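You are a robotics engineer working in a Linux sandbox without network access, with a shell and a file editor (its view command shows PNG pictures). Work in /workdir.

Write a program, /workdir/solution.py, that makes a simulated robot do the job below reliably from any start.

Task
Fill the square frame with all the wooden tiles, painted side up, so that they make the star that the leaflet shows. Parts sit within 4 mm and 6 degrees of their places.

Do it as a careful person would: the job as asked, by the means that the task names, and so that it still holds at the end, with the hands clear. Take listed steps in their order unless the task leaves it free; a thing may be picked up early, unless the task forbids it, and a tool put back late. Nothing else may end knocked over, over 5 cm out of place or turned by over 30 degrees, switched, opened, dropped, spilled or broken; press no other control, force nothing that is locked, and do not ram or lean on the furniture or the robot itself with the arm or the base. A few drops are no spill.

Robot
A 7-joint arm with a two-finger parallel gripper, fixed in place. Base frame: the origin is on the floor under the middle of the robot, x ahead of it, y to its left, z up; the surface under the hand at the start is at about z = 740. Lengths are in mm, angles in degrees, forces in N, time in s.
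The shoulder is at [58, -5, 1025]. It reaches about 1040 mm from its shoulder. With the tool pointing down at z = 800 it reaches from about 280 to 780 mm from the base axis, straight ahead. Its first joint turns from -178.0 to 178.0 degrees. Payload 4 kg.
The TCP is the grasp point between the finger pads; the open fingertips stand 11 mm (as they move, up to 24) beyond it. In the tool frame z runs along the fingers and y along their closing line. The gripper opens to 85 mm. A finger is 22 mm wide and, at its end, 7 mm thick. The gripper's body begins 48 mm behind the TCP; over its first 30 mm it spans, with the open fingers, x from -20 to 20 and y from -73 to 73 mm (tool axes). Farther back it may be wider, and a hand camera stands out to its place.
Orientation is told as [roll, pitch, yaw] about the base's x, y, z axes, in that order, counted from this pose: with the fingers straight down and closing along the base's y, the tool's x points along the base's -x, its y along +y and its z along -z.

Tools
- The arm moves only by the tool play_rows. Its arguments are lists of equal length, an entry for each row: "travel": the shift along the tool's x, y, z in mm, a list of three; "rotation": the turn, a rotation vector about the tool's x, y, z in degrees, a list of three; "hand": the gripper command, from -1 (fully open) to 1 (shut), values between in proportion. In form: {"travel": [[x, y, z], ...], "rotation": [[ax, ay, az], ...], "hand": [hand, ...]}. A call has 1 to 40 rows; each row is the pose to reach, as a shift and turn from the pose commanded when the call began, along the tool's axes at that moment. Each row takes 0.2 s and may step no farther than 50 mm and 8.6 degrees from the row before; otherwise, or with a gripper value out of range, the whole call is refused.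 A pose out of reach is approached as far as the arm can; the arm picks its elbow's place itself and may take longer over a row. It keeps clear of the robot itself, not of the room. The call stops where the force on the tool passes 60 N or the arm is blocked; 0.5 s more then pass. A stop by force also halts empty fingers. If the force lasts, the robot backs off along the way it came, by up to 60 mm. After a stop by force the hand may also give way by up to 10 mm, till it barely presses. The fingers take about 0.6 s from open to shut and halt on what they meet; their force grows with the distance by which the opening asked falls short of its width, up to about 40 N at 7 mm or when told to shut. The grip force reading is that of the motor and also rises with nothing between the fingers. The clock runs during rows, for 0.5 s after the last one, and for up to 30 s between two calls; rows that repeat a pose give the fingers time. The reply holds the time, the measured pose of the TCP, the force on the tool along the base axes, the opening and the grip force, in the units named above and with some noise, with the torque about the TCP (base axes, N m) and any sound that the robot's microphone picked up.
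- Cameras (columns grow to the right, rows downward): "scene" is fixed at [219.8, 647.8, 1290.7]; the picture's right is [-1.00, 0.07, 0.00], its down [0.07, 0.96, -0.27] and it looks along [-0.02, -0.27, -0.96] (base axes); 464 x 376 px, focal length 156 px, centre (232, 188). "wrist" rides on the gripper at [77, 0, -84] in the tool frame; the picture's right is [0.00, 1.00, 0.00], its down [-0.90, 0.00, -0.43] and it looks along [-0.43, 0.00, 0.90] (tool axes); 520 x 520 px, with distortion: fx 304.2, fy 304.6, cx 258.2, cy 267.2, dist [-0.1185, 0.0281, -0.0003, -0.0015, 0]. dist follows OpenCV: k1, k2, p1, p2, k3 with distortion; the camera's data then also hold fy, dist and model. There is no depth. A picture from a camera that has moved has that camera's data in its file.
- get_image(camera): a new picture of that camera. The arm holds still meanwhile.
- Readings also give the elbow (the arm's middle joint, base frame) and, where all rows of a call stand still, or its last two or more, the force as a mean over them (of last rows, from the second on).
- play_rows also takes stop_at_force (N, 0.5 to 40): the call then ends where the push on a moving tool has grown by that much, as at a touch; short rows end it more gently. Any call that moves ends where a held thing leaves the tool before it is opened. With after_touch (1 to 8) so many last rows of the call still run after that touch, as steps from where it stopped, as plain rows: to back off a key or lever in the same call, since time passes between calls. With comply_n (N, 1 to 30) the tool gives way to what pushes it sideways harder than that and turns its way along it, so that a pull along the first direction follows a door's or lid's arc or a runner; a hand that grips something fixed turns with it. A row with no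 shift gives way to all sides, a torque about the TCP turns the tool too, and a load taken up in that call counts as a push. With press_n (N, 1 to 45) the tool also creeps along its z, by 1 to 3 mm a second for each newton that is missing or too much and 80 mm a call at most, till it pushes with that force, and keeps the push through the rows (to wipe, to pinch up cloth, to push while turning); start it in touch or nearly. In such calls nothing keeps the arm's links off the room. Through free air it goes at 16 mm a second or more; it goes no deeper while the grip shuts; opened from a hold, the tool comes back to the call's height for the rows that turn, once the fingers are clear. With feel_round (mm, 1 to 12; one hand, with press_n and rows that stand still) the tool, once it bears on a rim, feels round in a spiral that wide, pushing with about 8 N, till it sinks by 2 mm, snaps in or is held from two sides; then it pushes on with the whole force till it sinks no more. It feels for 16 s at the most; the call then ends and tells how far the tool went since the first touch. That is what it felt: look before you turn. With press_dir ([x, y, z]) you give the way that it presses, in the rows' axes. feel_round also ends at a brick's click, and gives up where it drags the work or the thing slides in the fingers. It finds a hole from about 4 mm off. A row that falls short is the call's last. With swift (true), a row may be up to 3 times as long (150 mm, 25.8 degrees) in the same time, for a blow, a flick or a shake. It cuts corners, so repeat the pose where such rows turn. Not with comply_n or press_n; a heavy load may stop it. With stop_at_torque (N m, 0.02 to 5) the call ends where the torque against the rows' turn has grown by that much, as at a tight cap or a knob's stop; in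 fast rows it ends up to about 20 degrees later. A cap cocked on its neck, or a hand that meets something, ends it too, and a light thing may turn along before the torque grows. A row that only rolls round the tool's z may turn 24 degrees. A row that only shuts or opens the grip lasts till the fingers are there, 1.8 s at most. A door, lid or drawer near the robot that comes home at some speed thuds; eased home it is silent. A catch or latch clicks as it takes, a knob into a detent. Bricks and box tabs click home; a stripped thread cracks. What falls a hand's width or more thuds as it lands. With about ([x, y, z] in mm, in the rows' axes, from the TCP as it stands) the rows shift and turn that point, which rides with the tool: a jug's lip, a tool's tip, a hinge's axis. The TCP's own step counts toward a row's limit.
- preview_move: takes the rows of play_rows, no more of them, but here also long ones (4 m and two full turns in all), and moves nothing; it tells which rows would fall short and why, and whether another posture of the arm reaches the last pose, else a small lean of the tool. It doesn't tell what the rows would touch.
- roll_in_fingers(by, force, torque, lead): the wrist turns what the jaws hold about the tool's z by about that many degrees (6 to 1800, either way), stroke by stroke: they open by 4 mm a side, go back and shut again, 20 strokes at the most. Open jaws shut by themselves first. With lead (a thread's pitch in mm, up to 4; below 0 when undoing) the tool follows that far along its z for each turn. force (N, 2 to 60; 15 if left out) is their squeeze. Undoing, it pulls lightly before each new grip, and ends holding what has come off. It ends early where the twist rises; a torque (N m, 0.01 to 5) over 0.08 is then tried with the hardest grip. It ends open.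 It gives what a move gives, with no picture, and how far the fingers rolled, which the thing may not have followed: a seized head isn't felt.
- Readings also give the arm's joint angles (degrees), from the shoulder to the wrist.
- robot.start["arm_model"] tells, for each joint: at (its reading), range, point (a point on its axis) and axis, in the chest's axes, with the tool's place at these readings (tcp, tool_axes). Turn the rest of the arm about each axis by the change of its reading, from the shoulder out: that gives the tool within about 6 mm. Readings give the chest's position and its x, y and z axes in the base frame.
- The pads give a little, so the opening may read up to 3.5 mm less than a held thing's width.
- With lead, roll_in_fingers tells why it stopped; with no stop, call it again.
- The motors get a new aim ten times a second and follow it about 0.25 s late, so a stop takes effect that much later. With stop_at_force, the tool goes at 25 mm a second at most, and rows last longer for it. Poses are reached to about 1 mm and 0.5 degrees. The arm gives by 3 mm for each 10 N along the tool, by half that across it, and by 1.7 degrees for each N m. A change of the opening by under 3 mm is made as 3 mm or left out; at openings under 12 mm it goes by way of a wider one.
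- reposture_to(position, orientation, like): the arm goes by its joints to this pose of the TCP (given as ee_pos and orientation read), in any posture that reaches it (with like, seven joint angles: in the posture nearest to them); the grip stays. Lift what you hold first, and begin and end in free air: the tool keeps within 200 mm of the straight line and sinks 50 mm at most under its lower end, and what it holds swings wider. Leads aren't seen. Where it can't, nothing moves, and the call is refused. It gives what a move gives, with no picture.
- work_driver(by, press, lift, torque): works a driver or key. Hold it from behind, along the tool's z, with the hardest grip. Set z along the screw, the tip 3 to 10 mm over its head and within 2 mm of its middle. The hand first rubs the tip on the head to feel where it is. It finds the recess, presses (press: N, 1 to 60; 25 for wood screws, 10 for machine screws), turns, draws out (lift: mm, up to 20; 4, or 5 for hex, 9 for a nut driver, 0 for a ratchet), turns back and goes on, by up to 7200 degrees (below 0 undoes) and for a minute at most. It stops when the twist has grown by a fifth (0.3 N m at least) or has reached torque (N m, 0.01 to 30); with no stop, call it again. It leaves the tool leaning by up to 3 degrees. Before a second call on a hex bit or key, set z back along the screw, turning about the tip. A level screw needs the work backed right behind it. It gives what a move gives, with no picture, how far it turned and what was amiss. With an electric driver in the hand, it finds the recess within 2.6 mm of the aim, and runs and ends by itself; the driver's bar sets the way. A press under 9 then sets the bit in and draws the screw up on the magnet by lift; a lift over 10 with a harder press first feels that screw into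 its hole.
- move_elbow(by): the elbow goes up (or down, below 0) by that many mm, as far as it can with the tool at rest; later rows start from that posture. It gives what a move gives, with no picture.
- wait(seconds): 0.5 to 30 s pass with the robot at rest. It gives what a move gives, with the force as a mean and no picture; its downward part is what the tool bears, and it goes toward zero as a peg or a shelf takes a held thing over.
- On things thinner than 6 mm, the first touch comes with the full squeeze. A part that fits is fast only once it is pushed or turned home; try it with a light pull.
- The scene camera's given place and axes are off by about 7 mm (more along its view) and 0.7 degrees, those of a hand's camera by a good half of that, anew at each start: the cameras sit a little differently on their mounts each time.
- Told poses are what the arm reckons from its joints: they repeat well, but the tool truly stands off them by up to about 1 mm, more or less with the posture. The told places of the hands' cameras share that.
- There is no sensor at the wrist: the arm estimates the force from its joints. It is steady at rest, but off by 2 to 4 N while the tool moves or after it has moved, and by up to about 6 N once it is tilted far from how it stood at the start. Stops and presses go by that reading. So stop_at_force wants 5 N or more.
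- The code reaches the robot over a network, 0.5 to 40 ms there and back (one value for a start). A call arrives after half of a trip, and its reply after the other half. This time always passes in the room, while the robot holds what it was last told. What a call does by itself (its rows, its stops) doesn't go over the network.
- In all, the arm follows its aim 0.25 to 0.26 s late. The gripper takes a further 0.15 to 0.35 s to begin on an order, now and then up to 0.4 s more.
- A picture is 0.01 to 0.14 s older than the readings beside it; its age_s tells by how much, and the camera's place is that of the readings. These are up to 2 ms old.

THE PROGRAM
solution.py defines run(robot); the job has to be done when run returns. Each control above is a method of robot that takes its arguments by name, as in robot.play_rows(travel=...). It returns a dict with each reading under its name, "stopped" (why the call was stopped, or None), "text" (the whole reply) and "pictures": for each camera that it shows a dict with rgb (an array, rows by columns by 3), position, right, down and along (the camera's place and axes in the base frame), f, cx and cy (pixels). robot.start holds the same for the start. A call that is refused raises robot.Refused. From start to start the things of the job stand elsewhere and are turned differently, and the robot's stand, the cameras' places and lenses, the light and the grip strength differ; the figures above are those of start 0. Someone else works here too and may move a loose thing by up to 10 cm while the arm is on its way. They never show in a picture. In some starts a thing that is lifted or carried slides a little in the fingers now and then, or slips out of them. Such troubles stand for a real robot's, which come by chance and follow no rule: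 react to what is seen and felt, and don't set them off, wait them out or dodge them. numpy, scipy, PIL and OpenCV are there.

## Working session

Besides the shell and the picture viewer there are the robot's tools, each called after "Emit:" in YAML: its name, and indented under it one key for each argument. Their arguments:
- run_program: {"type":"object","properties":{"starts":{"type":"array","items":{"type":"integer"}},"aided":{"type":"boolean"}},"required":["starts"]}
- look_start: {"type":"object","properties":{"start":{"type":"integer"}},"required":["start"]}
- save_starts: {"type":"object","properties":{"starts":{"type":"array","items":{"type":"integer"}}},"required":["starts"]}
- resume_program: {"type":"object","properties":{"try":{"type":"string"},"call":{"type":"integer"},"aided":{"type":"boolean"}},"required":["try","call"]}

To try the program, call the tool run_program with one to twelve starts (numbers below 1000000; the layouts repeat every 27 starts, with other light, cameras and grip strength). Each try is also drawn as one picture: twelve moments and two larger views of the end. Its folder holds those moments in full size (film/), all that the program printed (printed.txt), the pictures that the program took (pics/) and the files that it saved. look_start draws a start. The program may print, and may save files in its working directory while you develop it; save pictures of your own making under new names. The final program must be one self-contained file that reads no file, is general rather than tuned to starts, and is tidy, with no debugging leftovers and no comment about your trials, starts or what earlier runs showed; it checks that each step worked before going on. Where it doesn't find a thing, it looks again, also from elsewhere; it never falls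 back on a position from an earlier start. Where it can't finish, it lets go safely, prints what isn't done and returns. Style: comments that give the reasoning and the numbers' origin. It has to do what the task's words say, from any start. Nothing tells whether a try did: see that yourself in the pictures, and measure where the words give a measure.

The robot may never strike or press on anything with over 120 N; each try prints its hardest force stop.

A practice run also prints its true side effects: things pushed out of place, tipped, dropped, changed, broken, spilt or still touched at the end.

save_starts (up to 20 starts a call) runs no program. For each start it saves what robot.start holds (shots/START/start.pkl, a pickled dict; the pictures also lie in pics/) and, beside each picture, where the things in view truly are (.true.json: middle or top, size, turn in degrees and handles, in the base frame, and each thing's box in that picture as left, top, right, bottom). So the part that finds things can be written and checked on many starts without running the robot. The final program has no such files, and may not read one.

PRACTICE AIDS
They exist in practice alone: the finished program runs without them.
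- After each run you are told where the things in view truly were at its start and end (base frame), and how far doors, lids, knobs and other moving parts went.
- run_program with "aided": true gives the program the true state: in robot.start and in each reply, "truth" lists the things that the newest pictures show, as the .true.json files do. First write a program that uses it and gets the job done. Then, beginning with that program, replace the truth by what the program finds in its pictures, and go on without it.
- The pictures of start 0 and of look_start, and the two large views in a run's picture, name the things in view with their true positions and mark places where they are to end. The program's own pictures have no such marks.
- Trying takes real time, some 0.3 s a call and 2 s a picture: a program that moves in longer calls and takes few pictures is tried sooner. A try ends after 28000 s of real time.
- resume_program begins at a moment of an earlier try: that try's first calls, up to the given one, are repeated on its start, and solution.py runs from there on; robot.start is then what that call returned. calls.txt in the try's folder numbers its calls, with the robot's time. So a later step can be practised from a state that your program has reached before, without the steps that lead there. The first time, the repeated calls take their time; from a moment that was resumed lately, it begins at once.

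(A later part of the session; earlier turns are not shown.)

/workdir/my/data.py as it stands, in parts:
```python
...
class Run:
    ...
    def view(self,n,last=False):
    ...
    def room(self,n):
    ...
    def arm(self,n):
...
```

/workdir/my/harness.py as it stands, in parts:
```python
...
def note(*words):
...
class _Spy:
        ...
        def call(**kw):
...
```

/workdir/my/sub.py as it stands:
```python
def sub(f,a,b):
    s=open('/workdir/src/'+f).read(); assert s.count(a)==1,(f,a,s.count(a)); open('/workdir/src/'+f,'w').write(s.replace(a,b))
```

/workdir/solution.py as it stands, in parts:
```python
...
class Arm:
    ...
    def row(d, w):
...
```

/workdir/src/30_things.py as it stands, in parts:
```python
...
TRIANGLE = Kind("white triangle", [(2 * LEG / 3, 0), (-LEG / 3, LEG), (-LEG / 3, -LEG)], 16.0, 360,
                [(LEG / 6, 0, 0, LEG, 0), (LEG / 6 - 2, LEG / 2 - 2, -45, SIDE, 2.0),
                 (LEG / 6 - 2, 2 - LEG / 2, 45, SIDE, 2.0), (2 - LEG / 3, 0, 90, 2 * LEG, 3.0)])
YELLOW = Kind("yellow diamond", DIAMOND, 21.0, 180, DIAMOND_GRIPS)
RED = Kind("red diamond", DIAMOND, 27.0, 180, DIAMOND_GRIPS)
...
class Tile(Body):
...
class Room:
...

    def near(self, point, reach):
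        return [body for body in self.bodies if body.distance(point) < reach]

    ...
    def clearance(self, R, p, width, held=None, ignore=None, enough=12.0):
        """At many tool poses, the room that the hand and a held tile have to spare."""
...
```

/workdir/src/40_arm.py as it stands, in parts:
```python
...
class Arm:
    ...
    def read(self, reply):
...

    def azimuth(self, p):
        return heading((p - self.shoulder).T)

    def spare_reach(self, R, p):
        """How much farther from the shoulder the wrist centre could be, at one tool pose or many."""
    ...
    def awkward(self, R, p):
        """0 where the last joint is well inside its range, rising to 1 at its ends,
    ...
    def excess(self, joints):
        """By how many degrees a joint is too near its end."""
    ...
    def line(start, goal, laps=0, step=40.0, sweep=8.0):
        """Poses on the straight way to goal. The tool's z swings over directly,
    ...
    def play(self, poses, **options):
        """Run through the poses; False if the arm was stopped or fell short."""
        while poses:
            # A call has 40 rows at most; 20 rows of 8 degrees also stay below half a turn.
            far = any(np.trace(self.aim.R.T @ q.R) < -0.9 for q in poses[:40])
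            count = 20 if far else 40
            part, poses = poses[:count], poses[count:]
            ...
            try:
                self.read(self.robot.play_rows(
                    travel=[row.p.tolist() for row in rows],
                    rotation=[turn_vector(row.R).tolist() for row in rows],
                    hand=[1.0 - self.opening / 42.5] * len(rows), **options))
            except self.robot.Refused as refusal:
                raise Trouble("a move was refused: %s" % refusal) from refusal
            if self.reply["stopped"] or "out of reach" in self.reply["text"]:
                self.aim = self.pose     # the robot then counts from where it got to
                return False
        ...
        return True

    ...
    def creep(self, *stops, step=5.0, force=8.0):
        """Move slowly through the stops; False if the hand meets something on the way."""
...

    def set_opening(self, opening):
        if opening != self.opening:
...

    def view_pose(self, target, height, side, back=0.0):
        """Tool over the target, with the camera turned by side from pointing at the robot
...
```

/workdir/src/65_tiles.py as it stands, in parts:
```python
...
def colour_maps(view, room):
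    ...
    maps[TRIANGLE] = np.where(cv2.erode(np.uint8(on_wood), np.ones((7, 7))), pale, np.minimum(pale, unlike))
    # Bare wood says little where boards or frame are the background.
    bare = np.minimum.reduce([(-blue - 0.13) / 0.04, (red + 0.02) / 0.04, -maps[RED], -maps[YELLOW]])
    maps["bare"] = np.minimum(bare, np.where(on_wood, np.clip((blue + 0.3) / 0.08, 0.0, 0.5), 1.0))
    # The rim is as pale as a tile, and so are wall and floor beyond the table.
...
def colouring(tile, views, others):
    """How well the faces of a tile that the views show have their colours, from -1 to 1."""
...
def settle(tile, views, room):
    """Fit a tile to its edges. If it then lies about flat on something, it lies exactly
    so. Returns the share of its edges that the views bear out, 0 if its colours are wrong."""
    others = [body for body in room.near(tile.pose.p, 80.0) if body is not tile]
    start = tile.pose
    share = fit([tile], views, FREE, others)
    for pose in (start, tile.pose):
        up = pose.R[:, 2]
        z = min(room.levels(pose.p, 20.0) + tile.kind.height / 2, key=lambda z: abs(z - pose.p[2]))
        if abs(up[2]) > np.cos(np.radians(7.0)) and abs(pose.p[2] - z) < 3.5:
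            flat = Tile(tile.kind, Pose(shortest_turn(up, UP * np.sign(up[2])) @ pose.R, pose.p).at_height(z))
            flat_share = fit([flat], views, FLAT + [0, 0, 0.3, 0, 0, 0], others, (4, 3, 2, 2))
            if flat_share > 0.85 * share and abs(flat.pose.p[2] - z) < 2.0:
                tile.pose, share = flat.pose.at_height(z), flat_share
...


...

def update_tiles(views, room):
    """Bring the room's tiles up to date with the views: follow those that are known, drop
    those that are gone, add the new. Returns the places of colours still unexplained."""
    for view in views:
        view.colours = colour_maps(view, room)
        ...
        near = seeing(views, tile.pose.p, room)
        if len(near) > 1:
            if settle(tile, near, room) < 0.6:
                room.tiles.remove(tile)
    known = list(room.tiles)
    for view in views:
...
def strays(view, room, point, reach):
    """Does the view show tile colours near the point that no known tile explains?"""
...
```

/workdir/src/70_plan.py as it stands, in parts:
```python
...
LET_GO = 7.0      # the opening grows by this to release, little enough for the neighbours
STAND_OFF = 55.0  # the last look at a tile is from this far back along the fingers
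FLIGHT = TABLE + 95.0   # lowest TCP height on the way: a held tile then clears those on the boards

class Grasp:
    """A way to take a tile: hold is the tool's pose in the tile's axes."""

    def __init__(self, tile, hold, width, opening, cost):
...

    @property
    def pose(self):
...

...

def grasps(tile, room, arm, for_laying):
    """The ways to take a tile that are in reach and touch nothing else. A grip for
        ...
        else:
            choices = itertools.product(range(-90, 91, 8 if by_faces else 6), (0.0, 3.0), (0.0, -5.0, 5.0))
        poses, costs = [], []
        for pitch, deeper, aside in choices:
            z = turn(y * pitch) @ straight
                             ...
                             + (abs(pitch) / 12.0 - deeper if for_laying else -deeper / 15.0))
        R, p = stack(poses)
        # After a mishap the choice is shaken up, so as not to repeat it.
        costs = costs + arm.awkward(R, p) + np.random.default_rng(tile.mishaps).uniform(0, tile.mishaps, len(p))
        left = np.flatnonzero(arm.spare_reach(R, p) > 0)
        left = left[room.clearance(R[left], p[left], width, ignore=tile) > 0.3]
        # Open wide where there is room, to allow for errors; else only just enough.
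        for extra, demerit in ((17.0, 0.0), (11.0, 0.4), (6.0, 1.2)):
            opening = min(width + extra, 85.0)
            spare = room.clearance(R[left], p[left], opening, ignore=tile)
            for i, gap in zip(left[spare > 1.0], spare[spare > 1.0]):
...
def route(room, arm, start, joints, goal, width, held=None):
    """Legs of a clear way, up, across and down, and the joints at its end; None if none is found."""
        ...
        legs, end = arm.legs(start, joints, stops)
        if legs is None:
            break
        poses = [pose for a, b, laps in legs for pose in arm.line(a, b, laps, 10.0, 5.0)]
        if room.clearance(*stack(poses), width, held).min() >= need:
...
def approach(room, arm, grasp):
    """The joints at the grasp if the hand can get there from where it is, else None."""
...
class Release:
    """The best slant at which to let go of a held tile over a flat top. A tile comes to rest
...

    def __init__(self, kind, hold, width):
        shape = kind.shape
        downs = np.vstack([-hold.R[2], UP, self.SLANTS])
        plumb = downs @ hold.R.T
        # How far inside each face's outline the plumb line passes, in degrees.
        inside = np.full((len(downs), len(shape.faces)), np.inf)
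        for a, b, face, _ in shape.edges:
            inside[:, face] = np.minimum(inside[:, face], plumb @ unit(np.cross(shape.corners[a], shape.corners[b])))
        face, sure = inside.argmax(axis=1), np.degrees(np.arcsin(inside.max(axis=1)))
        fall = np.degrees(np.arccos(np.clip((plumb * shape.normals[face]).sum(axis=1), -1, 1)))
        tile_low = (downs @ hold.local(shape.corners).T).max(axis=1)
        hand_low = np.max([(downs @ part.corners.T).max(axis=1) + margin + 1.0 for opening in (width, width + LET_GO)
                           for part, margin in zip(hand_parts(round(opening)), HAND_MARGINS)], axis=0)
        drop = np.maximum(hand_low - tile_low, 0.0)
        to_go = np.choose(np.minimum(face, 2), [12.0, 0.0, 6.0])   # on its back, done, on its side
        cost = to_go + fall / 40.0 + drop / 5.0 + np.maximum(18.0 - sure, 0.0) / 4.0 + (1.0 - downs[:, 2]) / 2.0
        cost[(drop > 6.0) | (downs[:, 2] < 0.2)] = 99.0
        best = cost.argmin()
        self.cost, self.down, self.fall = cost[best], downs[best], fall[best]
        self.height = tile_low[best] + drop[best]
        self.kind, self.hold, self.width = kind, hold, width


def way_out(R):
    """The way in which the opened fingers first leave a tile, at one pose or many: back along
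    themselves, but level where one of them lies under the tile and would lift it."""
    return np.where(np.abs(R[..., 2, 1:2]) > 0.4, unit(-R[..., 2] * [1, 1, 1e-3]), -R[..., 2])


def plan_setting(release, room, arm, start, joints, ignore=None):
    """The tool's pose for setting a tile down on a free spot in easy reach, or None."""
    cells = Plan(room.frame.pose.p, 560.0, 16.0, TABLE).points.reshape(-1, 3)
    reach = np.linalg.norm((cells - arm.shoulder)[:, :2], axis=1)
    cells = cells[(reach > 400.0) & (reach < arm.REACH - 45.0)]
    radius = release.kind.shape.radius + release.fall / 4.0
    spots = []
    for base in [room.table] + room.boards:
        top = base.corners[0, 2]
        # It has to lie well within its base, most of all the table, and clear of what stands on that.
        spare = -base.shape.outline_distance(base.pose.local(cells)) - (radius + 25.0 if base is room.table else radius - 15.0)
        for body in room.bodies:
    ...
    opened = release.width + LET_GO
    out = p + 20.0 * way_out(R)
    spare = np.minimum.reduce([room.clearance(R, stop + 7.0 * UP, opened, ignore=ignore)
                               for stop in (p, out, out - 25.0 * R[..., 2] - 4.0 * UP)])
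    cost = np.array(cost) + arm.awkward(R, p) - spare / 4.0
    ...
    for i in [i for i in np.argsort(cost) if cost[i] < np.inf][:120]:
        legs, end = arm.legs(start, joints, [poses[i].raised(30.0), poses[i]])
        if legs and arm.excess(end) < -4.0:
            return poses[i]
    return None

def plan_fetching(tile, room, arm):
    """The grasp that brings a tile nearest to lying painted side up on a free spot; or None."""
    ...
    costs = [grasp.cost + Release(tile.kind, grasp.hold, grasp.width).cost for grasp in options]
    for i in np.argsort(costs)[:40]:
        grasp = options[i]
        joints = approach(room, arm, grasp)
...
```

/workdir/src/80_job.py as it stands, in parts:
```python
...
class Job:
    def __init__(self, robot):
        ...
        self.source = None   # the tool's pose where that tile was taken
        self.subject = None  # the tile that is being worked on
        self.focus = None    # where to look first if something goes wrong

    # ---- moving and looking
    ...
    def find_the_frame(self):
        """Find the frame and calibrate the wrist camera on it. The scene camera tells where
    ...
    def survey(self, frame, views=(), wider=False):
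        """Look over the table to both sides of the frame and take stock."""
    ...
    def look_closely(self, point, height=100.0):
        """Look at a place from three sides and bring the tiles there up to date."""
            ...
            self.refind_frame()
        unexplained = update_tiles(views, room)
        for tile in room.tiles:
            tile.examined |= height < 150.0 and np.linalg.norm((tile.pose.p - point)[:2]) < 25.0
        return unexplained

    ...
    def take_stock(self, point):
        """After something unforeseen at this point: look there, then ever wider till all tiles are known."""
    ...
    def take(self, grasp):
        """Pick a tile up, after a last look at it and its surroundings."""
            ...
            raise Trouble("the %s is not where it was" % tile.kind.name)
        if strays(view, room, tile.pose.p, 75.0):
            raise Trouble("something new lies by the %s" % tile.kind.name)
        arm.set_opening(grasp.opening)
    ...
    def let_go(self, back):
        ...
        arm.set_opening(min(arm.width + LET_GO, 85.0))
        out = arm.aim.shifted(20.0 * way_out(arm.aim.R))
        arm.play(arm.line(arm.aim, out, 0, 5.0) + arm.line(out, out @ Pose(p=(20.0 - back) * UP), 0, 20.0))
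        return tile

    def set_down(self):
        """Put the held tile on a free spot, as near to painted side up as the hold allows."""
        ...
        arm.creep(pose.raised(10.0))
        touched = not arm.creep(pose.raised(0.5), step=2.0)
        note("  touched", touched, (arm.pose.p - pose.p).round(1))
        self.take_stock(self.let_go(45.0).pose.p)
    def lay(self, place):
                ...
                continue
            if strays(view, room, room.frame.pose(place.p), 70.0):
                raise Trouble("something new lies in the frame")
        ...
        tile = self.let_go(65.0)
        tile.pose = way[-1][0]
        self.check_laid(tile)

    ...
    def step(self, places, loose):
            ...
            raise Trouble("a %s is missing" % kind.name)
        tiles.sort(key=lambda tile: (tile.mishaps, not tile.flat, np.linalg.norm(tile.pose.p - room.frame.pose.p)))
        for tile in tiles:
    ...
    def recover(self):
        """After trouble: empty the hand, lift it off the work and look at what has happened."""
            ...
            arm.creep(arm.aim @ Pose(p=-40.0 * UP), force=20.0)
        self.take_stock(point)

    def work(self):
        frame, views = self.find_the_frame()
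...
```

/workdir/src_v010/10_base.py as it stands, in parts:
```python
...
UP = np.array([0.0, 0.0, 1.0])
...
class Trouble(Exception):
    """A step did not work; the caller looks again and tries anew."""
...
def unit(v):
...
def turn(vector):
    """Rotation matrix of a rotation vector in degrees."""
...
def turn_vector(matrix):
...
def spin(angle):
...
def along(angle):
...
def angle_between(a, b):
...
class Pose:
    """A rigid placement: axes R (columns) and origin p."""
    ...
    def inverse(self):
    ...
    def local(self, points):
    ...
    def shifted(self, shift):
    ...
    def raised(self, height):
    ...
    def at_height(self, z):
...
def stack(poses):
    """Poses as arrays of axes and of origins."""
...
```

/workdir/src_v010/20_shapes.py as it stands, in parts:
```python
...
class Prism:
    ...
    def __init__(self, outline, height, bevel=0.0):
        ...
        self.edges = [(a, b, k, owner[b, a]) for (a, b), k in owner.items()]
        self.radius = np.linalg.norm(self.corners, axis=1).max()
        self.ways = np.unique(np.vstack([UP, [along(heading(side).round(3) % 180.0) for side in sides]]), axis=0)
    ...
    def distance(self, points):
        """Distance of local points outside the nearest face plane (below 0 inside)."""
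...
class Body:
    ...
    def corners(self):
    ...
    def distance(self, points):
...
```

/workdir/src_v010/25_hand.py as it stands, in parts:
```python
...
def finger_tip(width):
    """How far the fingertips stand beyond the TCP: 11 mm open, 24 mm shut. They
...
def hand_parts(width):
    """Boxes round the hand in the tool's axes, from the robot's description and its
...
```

```bash
cd /workdir && cat > /tmp/d4.py <<'EOF'
exec(open('/workdir/my/data.py').read())
r=Run('011_start76'); room=r.room(244); arm=r.arm(244)
tile=[t for t in room.tiles if t.kind is YELLOW and not t.flat][0]
print(tile.pose.p,tile.pose.R, tile.corners[:,2])
G=grasps(tile,room,arm,False); print(len(G))
for middle, closing, width, demerit in tile.kind.grips:
    y=tile.pose.R@closing; print('closing',y,width)
    by_faces=closing[2]>.5; upper=tile.pose.R[:,2]
    straight = unit(y * y[2] - UP) if by_faces else -upper
    for pitch in range(-90,91,15):
        z=turn(y*pitch)@straight; lean=angle_between(z,-UP)
        if lean>80: continue
        out=[]
        for aside,deeper in itertools.product((-12,0,12),(-4,0)):
            anchor = tile.pose(middle) + (-5.0 * z if by_faces else upper * (tile.kind.height / 2 - DEPTH))
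            R = np.array([np.cross(y, z), y, z]).T; P=Pose(R, anchor + R @ [aside, 0.0, deeper - finger_tip(width)])
            P2=P@Pose(spin(180))
            out.append(max(room.clearance(*stack([P,P2]),width+8,ignore=tile)))
        print('  ',pitch,'lean',round(lean),'reach',round(arm.spare_reach(P.R,P.p)),np.array(out).round(1))
EOF
python3 /tmp/d4.py
```

```text
[162.27 815.23 759.37] [[-0.72  0.1  -0.69]
 [-0.61 -0.56  0.56]
 [-0.33  0.82  0.47]] [750.31 778.72 778.23 749.82 740.5  768.91 768.42 740.01]
0
closing [-0.18 -0.75  0.63] 32.526911934581186
   -90 lean 52 reach -273 [ 7.3  4.8  1.7 -0.8 -3.9 -6.4]
   -75 lean 44 reach -294 [ 7.6  4.7  4.1  1.3  0.6 -2.2]
   -60 lean 40 reach -309 [7.7 4.6 6.5 3.5 5.4 2.3]
   -45 lean 40 reach -318 [-61.3 -59.6 -51.7 -49.9 -42.1 -40.3]
   -30 lean 44 reach -319 [-125.7 -123.1 -117.8 -115.2 -109.8 -107.3]
   -15 lean 52 reach -313 [-171.1 -168.  -165.4 -162.3 -159.7 -156.6]
   0 lean 62 reach -301 [-194.5 -191.  -191.5 -188.  -188.4 -184.9]
   15 lean 73 reach -282 [-194.3 -190.7 -194.1 -190.5 -193.9 -190.2]
closing [-0.37  0.28 -0.88] 32.526911934581186
   -60 lean 76 reach -8 [-67.4 -64.3 -61.7 -58.6 -55.9 -52.9]
   -45 lean 70 reach -79 [-98.1 -95.9 -89.8 -87.6 -85.4 -81.9]
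   -30 lean 66 reach -153 [-149.3 -146.5 -143.  -140.1 -136.6 -133.8]
   -15 lean 63 reach -224 [-180.2 -176.9 -176.3 -173.  -172.3 -169.1]
   0 lean 62 reach -290 [-188.7 -185.2 -187.4 -183.9 -186.2 -182.7]
   15 lean 63 reach -347 [-185.8 -182.3 -187.3 -183.8 -188.9 -185.4]
   30 lean 66 reach -392 [-169.7 -166.4 -173.9 -170.6 -178.1 -174.8]
   45 lean 71 reach -425 [-131.9 -129.1 -138.5 -135.7 -145.  -142.3]
   60 lean 77 reach -443 [-74.9 -72.8 -83.4 -81.3 -91.9 -89.8]
closing [-0.69  0.56  0.47] 21.0
   -75 lean 77 reach 141 [-11.6 -12.6 -21.9 -22.8 -32.1 -33.1]
   -60 lean 64 reach 167 [ -6.7  -3.7  -8.8  -8.8  -9.1 -10.8]
   -45 lean 51 reach 159 [ -0.4  -2.   -7.8  -7.8 -10.1 -10.1]
   -30 lean 40 reach 119 [ 0.8  0.1 -4.5 -7.3 -9.2 -9.2]
   -15 lean 31 reach 56 [ 2.4  2.1 -1.3 -4.7 -4.1 -7.5]
   0 lean 28 reach -22 [ 4.8  3.5  1.5 -2.1  1.5 -2.1]
   15 lean 31 reach -105 [ 6.9  4.8  2.6 -1.1  2.6 -1.1]
   30 lean 40 reach -188 [6.2 3.1 4.2 0.4 4.2 0.4]
   45 lean 51 reach -265 [ 0.6 -1.9  6.2  2.3  6.2  2.3]
   60 lean 64 reach -333 [ -9.1 -10.8   0.1  -1.6   8.5   4.6]
   75 lean 77 reach -389 [-32.1 -33.1 -21.9 -22.8 -11.6 -12.6]
```

```bash
cd /workdir && cat > /tmp/e3.py <<'EOF'
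exec(open('my/sub.py').read())
# --- shapes
sub('20_shapes.py', """        self.radius = np.linalg.norm""", """        # The corners as the bevel leaves them: top, underside, and the bevel's upper edge.
        this, last = self.normals[2:], np.roll(self.normals[2:], 1, axis=0)
        outward = (this + last) / (1.0 + (this * last).sum(axis=1, keepdims=True))
        self.blunt = np.vstack([self.corners[:n], self.corners[n:] - bevel * outward, self.corners[n:] + bevel * UP])
        self.radius = np.linalg.norm""")
# --- arm
sub('40_arm.py', """    def set_opening(self""", '''    def unwind(self):
        """Up, and by the joints back to the first posture, where no straight move leads there."""
        self.play(self.line(self.aim, self.aim.at_height(max(self.aim.p[2], self.rest_pose.p[2]))))
        start = self.robot.start
        self.call(self.robot.reposture_to, position=start["ee_pos"], orientation=start["orientation"], like=start["joint angles"])
        self.aim = self.pose

    def set_opening(self''')
sub('40_arm.py', """            try:
                self.read(self.robot.play_rows(
                    travel=[row.p.tolist() for row in rows],
                    rotation=[turn_vector(row.R).tolist() for row in rows],
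                    hand=[1.0 - self.opening / 42.5] * len(rows), **options))
            except self.robot.Refused as refusal:
                raise Trouble("a move was refused: %s" % refusal) from refusal
""", """            self.call(self.robot.play_rows, travel=[row.p.tolist() for row in rows],
                      rotation=[turn_vector(row.R).tolist() for row in rows],
                      hand=[1.0 - self.opening / 42.5] * len(rows), **options)
""")
sub('40_arm.py', """    def azimuth(self""", """    def call(self, control, **arguments):
        try:
            self.read(control(**arguments))
        except self.robot.Refused as refusal:
            raise Trouble("a move was refused: %s" % refusal) from refusal

    def azimuth(self""")
# --- tiles
sub('65_tiles.py', """    # Bare wood says little where boards or frame are the background.
""", """    # A tile's bare wood (warmth 0.37) is paler than the frame's floor (0.51) and the boards (0.64).
    # In their glow it can be as warm as they are, so there warmth doesn't speak against it.
""")
sub('65_tiles.py', "np.clip((blue + 0.3) / 0.08, 0.0, 0.5)", "np.maximum((0.47 - warm) / 0.08, 0.0)")
sub('65_tiles.py', """    share = fit([tile], views, FREE, others)
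    for pose in (start, tile.pose):
""", """    share = fit([tile], views, FREE, others)
    # Turned over it would have the same edges; only the colours tell which side is painted.
    over = Pose(turn([180.0, 0.0, 0.0]))
    if colouring(Tile(tile.kind, tile.pose @ over), views, others) > colouring(tile, views, others) + 0.02:
        start, tile.pose = start @ over, tile.pose @ over
        share = fit([tile], views, FREE, others, (3, 2, 2))
    for pose in (start, tile.pose):
""")
sub('65_tiles.py', '''def update_tiles(views, room):
    """Bring the room's tiles up to date with the views: follow those that are known, drop
    those that are gone, add the new. Returns the places of colours still unexplained."""
''', '''def update_tiles(views, room, close_by=()):
    """Bring the room's tiles up to date with the views: follow those that are known, drop
    those that are gone, add the new. Returns the places of colours still unexplained.
    Tiles that aren't close by were measured better before, so they are only checked."""
''')
sub('65_tiles.py', """        if len(near) > 1:
            if settle(tile, near, room) < 0.6:
                room.tiles.remove(tile)
""", """        others = [body for body in room.near(tile.pose.p, 80.0) if body is not tile]
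        if len(near) > 1 and (tile in close_by or colouring(tile, near, others) < 0.4):
            tile.examined = False
            if settle(tile, near, room) < 0.6:
                room.tiles.remove(tile)
""")
# --- job
sub('80_job.py', """        unexplained = update_tiles(views, room)
        for tile in room.tiles:
            tile.examined |= height < 150.0 and np.linalg.norm((tile.pose.p - point)[:2]) < 25.0
""", """        reach = 110.0 * (height < 150.0)
        unexplained = update_tiles(views, room, room.tiles_within(point, reach))
        for tile in room.tiles_within(point, reach / 2):
            tile.examined = True
""")
sub('30_things.py', """    def near(self""", """    def tiles_within(self, point, reach):
        return [tile for tile in self.tiles if np.linalg.norm((tile.pose.p - point)[:2]) < reach]

    def near(self""")
sub('80_job.py', """        if strays(view, room, tile.pose.p, 75.0):
""", """        # After a mishap the surroundings have been looked at closely, which outweighs one view.
        if not tile.mishaps and strays(view, room, tile.pose.p, 75.0):
""")
sub('80_job.py', "            if strays(view, room, room.frame.pose(place.p), 70.0):", "            if not self.wary and strays(view, room, room.frame.pose(place.p), 70.0):")
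sub('80_job.py', "not self.wary and", "not grasp.tile.mishaps and")
sub('80_job.py', """        touched = not arm.creep(pose.raised(0.5), step=2.0)
""", """        # The tile has to stand on its edge before the fingers open; 1 mm too far presses with about 5 N.
        touched = not arm.creep(pose.raised(-1.0), step=2.0, force=14.0)
""")
sub('80_job.py', """        out = arm.aim.shifted(20.0 * way_out(arm.aim.R))
        arm.play(arm.line(arm.aim, out, 0, 5.0) + arm.line(out, out @ Pose(p=(20.0 - back) * UP), 0, 20.0))
""", """        out = arm.aim.shifted(WAY_OUT * way_out(arm.aim.R))
        arm.play(arm.line(arm.aim, out, 0, 5.0) + arm.line(out, out @ Pose(p=(WAY_OUT - back) * UP), 0, 20.0))
""")
sub('80_job.py', """        tile.pose = way[-1][0]
""", """        tile.pose, self.fruitless = way[-1][0], 0
""")
sub('80_job.py', """        self.subject = None  # the tile that is being worked on
""", """        self.subject = None  # the tile that is being worked on
        self.fruitless = 0   # steps since a tile was last laid
""")
sub('80_job.py', """        tiles.sort(key""", """        # Turning a tile from its back takes four steps at most; more count as mishaps.
        self.fruitless += 1
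        for tile in tiles:
            tile.mishaps = max(tile.mishaps, self.fruitless - 5)
        tiles.sort(key""")
sub('80_job.py', """        self.take_stock(point)

    def work""", """        if not route(self.room, arm, arm.aim, arm.joints, arm.rest_pose, arm.width)[0]:
            arm.unwind()
        self.take_stock(point)

    def work""")
# --- plan
sub('70_plan.py', """STAND_OFF = """, """WAY_OUT = 25.0    # after this much of the way back, the opened fingers are clear of a tile
STAND_OFF = """)
sub('70_plan.py', """        else:
            choices = itertools.product(range(-90, 91, 8 if by_faces else 6), (0.0, 3.0), (0.0, -5.0, 5.0))
""", """        elif by_faces:
            choices = itertools.product(range(-90, 91, 9), (0.0, 3.0, -3.0), (0.0, -6.0, 6.0, -12.0, 12.0))
        else:
            choices = itertools.product(range(-90, 91, 6), (0.0, 3.0), (0.0, -5.0, 5.0))
""")
sub('70_plan.py', """        R, p = stack(poses)
        # After a mishap the choice is shaken up, so as not to repeat it.
        costs = costs + arm.awkward(R, p) + np.random.default_rng(tile.mishaps).uniform(0, tile.mishaps, len(p))
        left = np.flatnonzero(arm.spare_reach(R, p) > 0)
""", """        R, p = stack(poses)
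        # After a mishap the choice is shaken up, so as not to repeat it.
        costs = costs + arm.awkward(R, p) + np.random.default_rng(tile.mishaps).uniform(0, min(tile.mishaps, 3), len(p))
        # A grip by the faces needs a fair part of the pads (in square mm) on the tile.
        pads = (PAD + UP * finger_tip(width)) @ R.transpose(0, 2, 1) + p[:, None]
        area = 4.0 * (tile.distance(pads) < 0).sum(axis=1) if by_faces else np.full(len(p), np.inf)
        costs += np.maximum(130.0 - area, 0.0) / 50.0
        left = np.flatnonzero((arm.spare_reach(R, p) > 0) & (area > 60.0))
""")
sub('70_plan.py', """

class Grasp:""", """PAD = np.array([(x, 0.0, -z) for x in range(-10, 11, 2) for z in range(1, 20, 2)])   # 2 mm apart, from the tip


class Grasp:""")
sub('70_plan.py', """        if legs is None:
            break
""", """        if legs is None:
            continue
""")
s=open('src/70_plan.py').read()
i,j=s.index("    def __init__(self, kind, hold, width):\n        shape"),s.index("def way_out")
s=s[:i]+'''    def __init__(self, kind, hold, width):
        shape, corners = kind.shape, hold.local(kind.shape.blunt)
        downs = np.vstack([-hold.R[2], UP, self.SLANTS])
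        plumb = downs @ hold.R.T
        # How far inside each face's outline the plumb line passes, in degrees.
        inside = np.full((len(downs), len(shape.faces)), np.inf)
        for a, b, face, _ in shape.edges:
            inside[:, face] = np.minimum(inside[:, face], plumb @ unit(np.cross(shape.blunt[a], shape.blunt[b])))
        face, sure = inside.argmax(axis=1), np.degrees(np.arcsin(inside.max(axis=1)))
        fall = np.degrees(np.arccos(np.clip((plumb * shape.normals[face]).sum(axis=1), -1, 1)))
        tile_low = (downs @ corners.T).max(axis=1)
        drop = np.maximum(self.hand_low(round(width), downs) - tile_low, 0.0)
        to_go = np.choose(np.minimum(face, 2), [12.0, 0.0, 6.0])   # on its back, done, on its side
        cost = to_go + fall / 40.0 + drop / 5.0 + np.maximum(18.0 - sure, 0.0) / 4.0 + (1.0 - downs[:, 2]) / 2.0
        cost[(drop > 6.0) | (downs[:, 2] < 0.2)] = 99.0
        # A tile that lies on a finger topples over its tip unless it stands steady on it and
        # the top. If it reaches far up between the fingers, they may drag it along.
        on_finger = np.flatnonzero((np.abs(downs[:, 1]) > 0.4) & (cost < 99.0))
        steady = self.steadiness(shape, hold, width, downs[on_finger]) - drop[on_finger]
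        between = finger_tip(width) - corners[:, 2].min()
        cost[on_finger] += np.maximum(5.0 - steady, 0.0) / 2.0 + 8.0 * (steady < 1.0) + max(between - 15.0, 0.0) / 8.0
        best = cost.argmin()
        self.cost, self.down, self.fall = cost[best], downs[best], fall[best]
        self.height = tile_low[best] + drop[best]
        self.kind, self.hold, self.width = kind, hold, width

    @staticmethod
    def hand_low(width, downs):
        """How far the hand, shut on the tile or opened, reaches down from the TCP at each slant."""
        return np.max([(downs @ part.corners.T).max(axis=1) + margin + 1.0 for opening in (width, width + LET_GO)
                       for part, margin in zip(hand_parts(round(opening)), HAND_MARGINS)], axis=0)

    @staticmethod
    def steadiness(shape, hold, width, downs):
        """How far (mm) the plumb line passes inside what bears the tile at each slant:
        the lower fingertip, the tile's lowest corner, and the next if that is as good as level with it."""
        corners = hold.local(shape.blunt[:len(shape.corners)])
        depths = downs @ corners.T
        lowest = np.argsort(-depths, axis=1)[:, :2]
        level = np.ptp(np.take_along_axis(depths, lowest, 1), axis=1, keepdims=True) < 1.5
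        tips = np.array([[-9.0, 0.0, finger_tip(width)], [9.0, 0.0, finger_tip(width)]])
        tips = tips + np.sign(downs[:, None, 1:2]) * [0.0, width / 2, 0.0]
        feet = np.hstack([tips, corners[np.where(level, lowest, lowest[:, :1])]]) - hold.local(np.zeros(3))
        a, b = np.array(list(itertools.permutations(range(4), 2))).T
        ways = unit(np.cross(feet[:, a] - feet[:, b] + 1e-6, downs[:, None]))
        return (ways @ feet.transpose(0, 2, 1)).max(axis=2).min(axis=1)


'''+s[j:]
open('src/70_plan.py','w').write(s)
sub('70_plan.py', "out = p + 20.0 * way_out(R)", "out = p + WAY_OUT * way_out(R)")
sub('70_plan.py', "out - 25.0 * R[..., 2] - 4.0 * UP", "out - 20.0 * R[..., 2] - 4.0 * UP")
sub('70_plan.py', """        legs, end = arm.legs(start, joints, [poses[i].raised(30.0), poses[i]])
        if legs and arm.excess(end) < -4.0:
            return poses[i]
""", """        away = Pose(R[i], out[i] - 20.0 * R[i][:, 2])
        legs, end = arm.legs(start, joints, [poses[i].raised(30.0), poses[i], away])
        # The arm has to get out again, too, which it doesn't once the wrist is wound far round.
        if (legs and arm.excess(end) < -4.0 and abs(end[4]) < 125.0
                and arm.legs(away, end, [away.raised(60.0), arm.view_pose(p[i], 90.0, -165.0)])[0]):
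            return poses[i]
""")
sub('70_plan.py', """    for i in np.argsort(costs)[:40]:
""", """    # The best ones are much alike, so some from further down the list are tried as well.
    order = np.argsort(costs)
    for i in np.r_[order[:25], order[25::len(order) // 25 + 1]]:
""")
EOF
python3 /tmp/e3.py && ./build.sh && cat > /tmp/d5.py <<'EOF'
exec(open('/workdir/my/data.py').read())
for name,n,kind in (('011_start76',244,YELLOW),('011_start69',342,RED),('011_start69',369,RED),('011_start75',452,YELLOW),('011_start69',256,YELLOW),('011_start64',191,TRIANGLE),('011_start64',218,TRIANGLE),('011_start58',148,TRIANGLE),('010_start16',134,TRIANGLE)):
    r=Run(name); m=[k for k in r.pics if k>n][0]; room=r.room(m); arm=r.arm(n)
    tile=min([t for t in room.tiles if t.kind is kind and not t.flat],key=lambda t:np.linalg.norm(t.pose.p-r.arm(m).pose.p))
    t0=time.time(); g=plan_fetching(tile,room,arm)
    if g:
        rel=Release(kind,g.hold,g.width); P=plan_setting(rel,room,arm,g.stand_off,approach(room,arm,g),tile)
        print('   ',name,n,round(tile.tilt),'t %.1f'%(time.time()-t0),'steady',rel.steadiness(kind.shape,g.hold,g.width,rel.down[None]),'centre',g.hold.inverse().p,g.opening,P.p,P.R[:,2])
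    else: print('NONE',name,n)
EOF
python3 /tmp/d5.py
```

```text
1912 solution.py
fetch: cost 6.0, of it release 3.0, fall 40 21.0 [-0.15  0.52 -0.84] [-0.21  0.77  0.6 ]
    011_start76 244 62 t 0.6 steady [4.01] centre [-12.    -0.    28.78] 38.0 [568.28 164.16 793.05] [ 0.56  0.56 -0.6 ]
fetch: cost 5.1, of it release 3.5, fall 39 27.0 [ 0.2  -0.24 -0.95] [-0.45  0.77  0.45]
    011_start69 342 92 t 1.8 steady [3.07] centre [-6.    0.   25.44] 44.0 [214.97 606.56 805.7 ] [-0.84  0.3  -0.45]
fetch: cost 5.1, of it release 3.5, fall 39 27.0 [ 0.31 -0.01 -0.95] [-0.45 -0.77  0.45]
    011_start69 369 93 t 1.8 steady [3.1] centre [-6.   -0.   25.44] 44.0 [183.32 571.92 805.71] [-0.45  0.77 -0.45]
fetch: cost 3.0, of it release 1.8, fall 37 21.0 [ 0.03 -0.   -1.  ] [0.  0.8 0.6]
    011_start75 452 92 t 1.3 steady [4.75] centre [ 0.    0.   31.78] 38.0 [ 584.   -187.46  791.86] [-0.27 -0.75 -0.6 ]
fetch: cost 4.1, of it release 1.8, fall 37 21.0 [-0.5   0.5  -0.71] [ 0.  -0.8  0.6]
    011_start69 256 91 t 0.8 steady [4.75] centre [-6.    0.   31.78] 38.0 [514.58 267.23 791.99] [ 0.27  0.75 -0.6 ]
fetch: cost 4.1, of it release 1.9, fall 43 16.0 [ 0.18  0.68 -0.71] [ 0.42 -0.73  0.53]
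    011_start64 191 91 t 0.9 steady [3.72] centre [ 0.    0.   31.95] 33.0 [643.53 266.71 799.78] [ 0.8  -0.29 -0.53]
fetch: cost 5.4, of it release 3.7, fall 61 32.526911934581186 [ 0.25  0.7  -0.67] [-0.92  0.25  0.29]
    011_start64 218 180 t 1.6 steady [-4.68] centre [ 1.49  5.42 24.32] 49.526911934581186 [269.58 521.52 795.68] [-0.25  0.92 -0.29]
fetch: cost 3.5, of it release 1.5, fall 43 16.0 [ 0.54 -0.46 -0.71] [ 0.42 -0.73  0.53]
    011_start58 148 93 t 1.0 steady [4.57] centre [ 0.    0.   28.95] 27.0 [628.14 177.41 798.21] [ 0.65  0.55 -0.53]
fetch: cost 0.2, of it release 0.1, fall 0 32.526911934581186 [-0.17  0.32 -0.93] [-0.59  0.    0.81]
    010_start16 134 24 t 1.5 steady [5.42] centre [-1.18  5.42 21.6 ] 49.526911934581186 [588.86 387.55 766.16] [ 0.1   0.58 -0.81]
```

```bash
cd /workdir && python3 - <<'EOF'
exec(open('my/sub.py').read())
sub('70_plan.py', "        to_go = np.choose(np.minimum(face, 2), [12.0, 0.0, 6.0])   # on its back, done, on its side\n        cost = to_go + ", "        cost = self.TO_GO[np.minimum(face, 2)] + ")
sub('70_plan.py', "\n\n    def __init__(self, kind, hold, width):\n        shape,", "\n    TO_GO = np.array([12.0, 0.0, 6.0])   # the work left if it lands on its back, its underside, a side\n\n    def __init__(self, kind, hold, width):\n        shape,")
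EOF
cat > my/exp_flip.py <<'EOF'

def _work(self):
    frame, views = self.find_the_frame(); self.focus = frame.pose.p
    self.survey(frame, views)
    room, arm = self.room, self.arm
    dice = np.random.default_rng(int(abs(frame.pose.p[0])))
    for k in range(20):
        kind = (RED, TRIANGLE, YELLOW, RED, TRIANGLE, SQUARE)[k % 6]
        try:
            for goal in ('side', 'flat'):
                tiles = [t for t in room.tiles if t.kind is kind]
                if goal == 'side':
                    if any(80 < t.tilt < 100 for t in tiles): continue
                    tiles.sort(key=lambda t: (t.tilt < 150, abs(np.linalg.norm((t.pose.p - arm.shoulder)[:2]) - 560)))
                    Release.TO_GO = np.array([14.0, 14.0, 0.0])
                else:
                    tiles = [t for t in tiles if 80 < t.tilt < 100]
                    Release.TO_GO = np.array([12.0, 0.0, 6.0])
                for tile in tiles[:2]:
                    if not tile.examined and not tile.flat: self.look_closely(tile.pose.p)
                    tile.mishaps = int(dice.choice([0, 0, 1, 2])) if goal == 'flat' else 0
                    g = plan_fetching(tile, room, arm)
                    if not g: continue
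                    before = tile.tilt; tile.mishaps = 1
                    self.take(g); rest = list(room.tiles)
                    self.set_down()
                    rel = Release(kind, g.hold, g.width)
                    new = min([t for t in room.tiles if t.kind is kind], key=lambda t: np.linalg.norm(t.pose.p - self.focus))
                    note("EXP", goal, kind.name[:3], "tilt %.0f -> %.0f moved %.0f" % (before, new.tilt, np.linalg.norm((new.pose.p - self.focus)[:2])), "fall %.0f cost %.1f" % (rel.fall, rel.cost), rel.down,
                         "steady %.1f" % rel.steadiness(kind.shape, g.hold, g.width, rel.down[None])[0], g.hold.inverse().p, g.hold.inverse().R[:, 0])
                    break
        except Trouble as t:
            note("TROUBLE", t); Release.TO_GO = np.array([12.0, 0.0, 6.0]); self.recover()
Job.work = _work
EOF
cat src/*.py my/exp_flip.py my/harness.py > solution.py
```

```text
(no output)
```

Emit:
run_program:
  starts: [1,3]

```text
start 1: the program ran to its end; ended at 785 s after 363 calls; force stops 0; side effects: none; picture: runs/013_start1/film.png
truly, at the start (base frame, mm): square tile frame middle [459.0, 497.0, 748.0], turned -44.0 degrees; square tile middle [49.0, 686.0, 758.0], turned -39.0 degrees; square tile middle [367.0, 630.0, 764.0], turned 162.0 degrees; square tile middle [632.0, 155.0, 764.0], turned 32.0 degrees; square tile middle [608.0, 380.0, 764.0], turned -40.0 degrees; triangle tile middle [229.0, 519.0, 764.0], turned 57.0 degrees; triangle tile middle [202.0, 634.0, 764.0], turned 50.0 degrees; triangle tile middle [619.0, 259.0, 764.0], turned 45.0 degrees; triangle tile middle [792.0, 207.0, 752.0], turned 39.0 degrees; diamond tile middle [160.0, 581.0, 766.0], turned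 -44.0 degrees; diamond tile middle [179.0, 753.0, 766.0], turned -39.0 degrees; diamond tile middle [462.0, 282.0, 766.0], turned -105.0 degrees; diamond tile middle [690.0, 199.0, 766.0], turned -47.0 degrees; diamond tile middle [134.0, 696.0, 769.0], turned -43.0 degrees; diamond tile middle [278.0, 581.0, 769.0], turned -43.0 degrees; diamond tile middle [573.0, 211.0, 769.0], turned -40.0 degrees
truly, at the end (base frame, mm): square tile frame middle [459.0, 497.0, 748.0], turned -44.0 degrees; square tile middle [49.0, 686.0, 758.0], turned -39.0 degrees; square tile middle [367.0, 630.0, 764.0], turned 162.0 degrees; square tile middle [363.0, 369.0, 748.0], turned -90.0 degrees; square tile middle [608.0, 380.0, 764.0], turned -40.0 degrees; triangle tile middle [215.0, 534.0, 764.0], turned 113.0 degrees; triangle tile middle [202.0, 634.0, 764.0], turned 50.0 degrees; triangle tile middle [619.0, 259.0, 764.0], turned 45.0 degrees; triangle tile middle [538.0, 252.0, 764.0], turned -173.0 degrees; diamond tile middle [136.0, 635.0, 766.0], turned -44.0 degrees; diamond tile middle [179.0, 753.0, 766.0], turned -39.0 degrees; diamond tile middle [462.0, 282.0, 766.0], turned -105.0 degrees; diamond tile middle [690.0, 199.0, 766.0], turned -47.0 degrees; diamond tile middle [134.0, 696.0, 769.0], turned -43.0 degrees; diamond tile middle [278.0, 581.0, 769.0], turned -43.0 degrees; diamond tile middle [733.0, 67.0, 753.0], turned 65.0 degrees
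Not laid: green square, green square, green square, green square, white triangle, white triangle, white triangle, white triangle, yellow diamond, yellow diamond, yellow diamond, yellow diamond, red diamond, red diamond, red diamond, red diamond
t 784.5 cpu 115 troubles 1 [149 310] TROUBLE the arm did not get there: out of reach

start 3: the program ran to its end; ended at 1108 s after 540 calls; force stops 0; side effects: none; picture: runs/013_start3/film.png
truly, at the start (base frame, mm): square tile frame middle [463.0, 441.0, 748.0], turned -46.0 degrees; square tile middle [83.0, 645.0, 764.0], turned 144.0 degrees; square tile middle [349.0, 586.0, 764.0], turned -38.0 degrees; square tile middle [633.0, 69.0, 764.0], turned -54.0 degrees; square tile middle [614.0, 348.0, 764.0], turned 91.0 degrees; triangle tile middle [231.0, 472.0, 764.0], turned -51.0 degrees; triangle tile middle [331.0, 686.0, 748.0], turned 100.0 degrees; triangle tile middle [623.0, 190.0, 764.0], turned 157.0 degrees; triangle tile middle [761.0, 130.0, 764.0], turned 22.0 degrees; diamond tile middle [163.0, 526.0, 766.0], turned -3.0 degrees; diamond tile middle [173.0, 794.0, 756.0], turned 38.0 degrees; diamond tile middle [482.0, 228.0, 766.0], turned -95.0 degrees; diamond tile middle [690.0, 115.0, 766.0], turned -55.0 degrees; diamond tile middle [167.0, 665.0, 769.0], turned -49.0 degrees; diamond tile middle [297.0, 535.0, 769.0], turned -49.0 degrees; diamond tile middle [549.0, 138.0, 769.0], turned 30.0 degrees
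truly, at the end (base frame, mm): square tile frame middle [463.0, 441.0, 748.0], turned -46.0 degrees; square tile middle [84.0, 649.0, 764.0], turned 145.0 degrees; square tile middle [350.0, 595.0, 764.0], turned -37.0 degrees; square tile middle [304.0, 536.0, 764.0], turned 180.0 degrees; square tile middle [614.0, 348.0, 764.0], turned 91.0 degrees; triangle tile middle [613.0, 120.0, 764.0], turned 16.0 degrees; triangle tile middle [331.0, 686.0, 748.0], turned 98.0 degrees; triangle tile middle [302.0, 374.0, 748.0], turned 169.0 degrees; triangle tile middle [762.0, 130.0, 764.0], turned 22.0 degrees; diamond tile middle [199.0, 581.0, 766.0], turned -131.0 degrees; diamond tile middle [683.0, 211.0, 766.0], turned -41.0 degrees; diamond tile middle [482.0, 228.0, 766.0], turned -95.0 degrees; diamond tile middle [690.0, 115.0, 766.0], turned -55.0 degrees; diamond tile middle [167.0, 670.0, 769.0], turned -48.0 degrees; diamond tile middle [708.0, -3.0, 753.0], turned 93.0 degrees; diamond tile middle [574.0, 208.0, 769.0], turned 23.0 degrees
Not laid: green square, green square, green square, green square, white triangle, white triangle, white triangle, white triangle, yellow diamond, yellow diamond, yellow diamond, yellow diamond, red diamond, red diamond, red diamond, red diamond
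t 1107.6 cpu 118 troubles 3 [165 336] TROUBLE the fingers did not close on the white triangle as they should|[246 508] TROUBLE the fingers did not close on the white triangle as they should|[302 619] TROUBLE the fingers did not close on the white triangle as they should
```

```bash
cd /workdir; grep -h "EXP\|TROUBLE\|touched True" runs/013_start1/log.txt runs/013_start3/log.txt | cut -c1-190
```

```text
[51 106] EXP side red tilt 0 -> 0 moved 3 fall 28 cost 0.9 [ 0.69 -0.4   0.6 ] steady 0.9 [-1.29 -0.09 27.05] [-0.88 -0.38 -0.29]
[77 160] EXP flat whi tilt 93 -> 0 moved 8 fall 42 cost 3.4 [-0.2  -0.75  0.64] steady 4.3 [ 0.31 -0.38 31.6 ] [-0.89 -0.    0.45]
[97 198] EXP side yel tilt 0 -> 0 moved 10 fall 26 cost 0.8 [-0.69 -0.4   0.6 ] steady 2.6 [ 1.74  0.13 23.75] [ 0.85 -0.38 -0.38]
[117 242] EXP side whi tilt 0 -> 0 moved 19 fall 23 cost 0.8 [-0.69 -0.4   0.6 ] steady 3.9 [ 1.92  5.34 21.98] [ 0.01 -1.    0.  ]
[140 293] EXP side gre tilt 0 -> 91 moved 1 fall 2 cost 0.4 [-0.94  0.    0.33] steady -2.3 [ 1.66  1.02 20.12] [ 0.95  0.   -0.31]
[149 310] TROUBLE the arm did not get there: out of reach
[188 390] EXP side whi tilt 0 -> 0 moved 22 fall 23 cost 0.8 [ 0.69 -0.4   0.6 ] steady 4.2 [-1.03  5.93 22.08] [ 0. -1.  0.]
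[211 446] EXP side yel tilt 0 -> 0 moved 11 fall 26 cost 0.8 [-0.69 -0.4   0.6 ] steady 2.4 [ 2.5  -0.19 23.55] [-0.85  0.38  0.38]
[233 497] EXP side whi tilt 0 -> 0 moved 24 fall 23 cost 0.8 [0.69 0.4  0.6 ] steady 4.3 [-0.97 -5.85 21.66] [0. 1. 0.]
[254 540] EXP flat gre tilt 90 -> 0 moved 2 fall 24 cost 0.9 [-0.91  0.    0.41] steady -6.9 [ 1.92  1.02 17.55] [-0.  0. -1.]
[275 587] EXP side whi tilt 0 -> 0 moved 20 fall 23 cost 0.8 [0.69 0.4  0.6 ] steady 4.9 [ 0.36 -4.88 21.22] [0. 1. 0.]
[301 647] EXP side yel tilt 0 -> 0 moved 18 fall 26 cost 0.8 [ 0.69 -0.4   0.6 ] steady 3.2 [-0.51  0.06 23.4 ] [0.84 0.38 0.38]
[321 697] EXP side whi tilt 0 -> 0 moved 21 fall 24 cost 0.8 [-0.69 -0.4   0.6 ] steady 4.3 [ 1.21  5.64 21.64] [ 0.01 -1.    0.  ]
[341 732] EXP side gre tilt 0 -> 0 moved 0 fall 1 cost 0.1 [-0.58  0.    0.81] steady -5.3 [ 7.89  0.08 26.92] [-0.6 -0.   0.8]
[362 782] EXP side whi tilt 0 -> 0 moved 25 fall 23 cost 0.8 [0.69 0.4  0.6 ] steady 4.7 [-0.73 -5.68 20.97] [0. 1. 0.]
[51 105] EXP side red tilt 0 -> 0 moved 20 fall 28 cost 0.9 [-0.69 -0.4   0.6 ] steady 0.8 [ 1.92  0.35 26.68] [ 0.88 -0.38 -0.29]
[71 144] EXP side whi tilt 0 -> 92 moved 3 fall 23 cost 0.8 [0.69 0.4  0.6 ] steady 4.4 [-0.83 -5.35 21.54] [0. 1. 0.]
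[91 185] EXP flat whi tilt 92 -> 0 moved 6 fall 42 cost 1.8 [-0.2  -0.75  0.64] steady 4.1 [ 1.05  0.23 23.96] [-0.16 -0.    0.99]
[117 238] EXP flat yel tilt 92 -> 0 moved 9 fall 37 cost 1.8 [0.  0.8 0.6] steady 4.8 [ 5.57  0.46 28.85] [-0.92  0.01 -0.39]
[137 276] EXP side red tilt 0 -> 0 moved 5 fall 29 cost 0.9 [0.69 0.4  0.6 ] steady 0.8 [-2.13  0.74 26.54] [-0.88  0.38 -0.29]
[158 319] EXP side whi tilt 0 -> 88 moved 3 fall 23 cost 0.8 [ 0.69 -0.4   0.6 ] steady 4.2 [-1.06  5.76 22.06] [ 0.01 -1.    0.  ]
[165 336] TROUBLE the fingers did not close on the white triangle as they should
[202 419] EXP side gre tilt 0 -> 89 moved 2 fall 2 cost 0.4 [-0.94  0.    0.33] steady -1.8 [ 0.82  0.34 19.06] [ 0.95 -0.01 -0.31]
[222 457] EXP flat gre tilt 89 -> 0 moved 1 fall 9 cost 0.5 [-0.89  0.    0.45] steady -8.4 [-1.28 -0.11 19.2 ] [-0.31 -0.   -0.95]
[240 493] EXP side red tilt 0 -> 0 moved 5 fall 29 cost 0.9 [-0.69  0.4   0.6 ] steady 0.7 [ 1.81  0.51 27.12] [ 0.88  0.38 -0.29]
[246 508] TROUBLE the fingers did not close on the white triangle as they should
[276 567] EXP side yel tilt 0 -> 0 moved 10 fall 26 cost 0.8 [0.69 0.4  0.6 ] steady 3.0 [-0.8   0.57 23.73] [-0.84  0.38 -0.38]
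[296 606] EXP side red tilt 0 -> 0 moved 15 fall 28 cost 0.9 [0.69 0.4  0.6 ] steady 0.8 [-1.63  0.3  27.08] [-0.88  0.38 -0.29]
[302 619] TROUBLE the fingers did not close on the white triangle as they should
[330 676] EXP side gre tilt 0 -> 91 moved 0 fall 2 cost 0.4 [-0.94  0.    0.33] steady -2.2 [ 0.27 -0.23 19.83] [-0.01 -1.   -0.  ]
[352 719] EXP flat gre tilt 91 -> 0 moved 7 fall 42 cost 1.2 [ 0.74 -0.    0.67] steady -2.7 [-1.86 -0.28 18.23] [-0. -1. -0.]
[372 757] EXP side red tilt 0 -> 0 moved 17 fall 28 cost 0.9 [-0.69 -0.4   0.6 ] steady 1.5 [ 3.34 -0.35 25.07] [-0.87  0.38  0.31]
[398 811] EXP flat whi tilt 95 -> 0 moved 9 fall 37 cost 2.2 [0.  0.8 0.6] steady 5.5 [-0.45 -0.3  31.65] [-0.71  0.    0.7 ]
[418 850] EXP side yel tilt 0 -> 0 moved 15 fall 26 cost 0.8 [-0.69  0.4   0.6 ] steady 2.3 [ 2.21 -0.61 23.96] [ 0.85  0.38 -0.38]
[438 899] EXP side red tilt 0 -> 0 moved 6 fall 29 cost 0.9 [ 0.69 -0.4   0.6 ] steady 0.5 [-2.37  0.23 27.01] [0.88 0.37 0.29]
[459 944] EXP side whi tilt 0 -> 0 moved 20 fall 23 cost 0.8 [ 0.69 -0.4   0.6 ] steady 4.5 [-0.54  5.69 21.45] [ 0. -1. -0.]
[479 987] EXP side gre tilt 0 -> 89 moved 1 fall 2 cost 0.4 [-0.94  0.    0.33] steady -2.6 [ 1.08  0.02 20.5 ] [ 0.95 -0.01 -0.31]
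[499 1029] EXP flat gre tilt 89 -> 0 moved 2 fall 5 cost 0.3 [ 0.68 -0.    0.73] steady -7.5 [ 1.32  0.47 19.37] [ 0.67  0.   -0.74]
[519 1067] EXP side red tilt 0 -> 0 moved 17 fall 29 cost 0.9 [-0.69 -0.4   0.6 ] steady 0.3 [ 2.43  0.52 27.36] [-0.88  0.38  0.29]
[539 1106] EXP side whi tilt 0 -> 0 moved 20 fall 23 cost 0.8 [-0.69 -0.4   0.6 ] steady 4.4 [ 1.83  5.18 21.03] [-0.01 -1.    0.  ]
```

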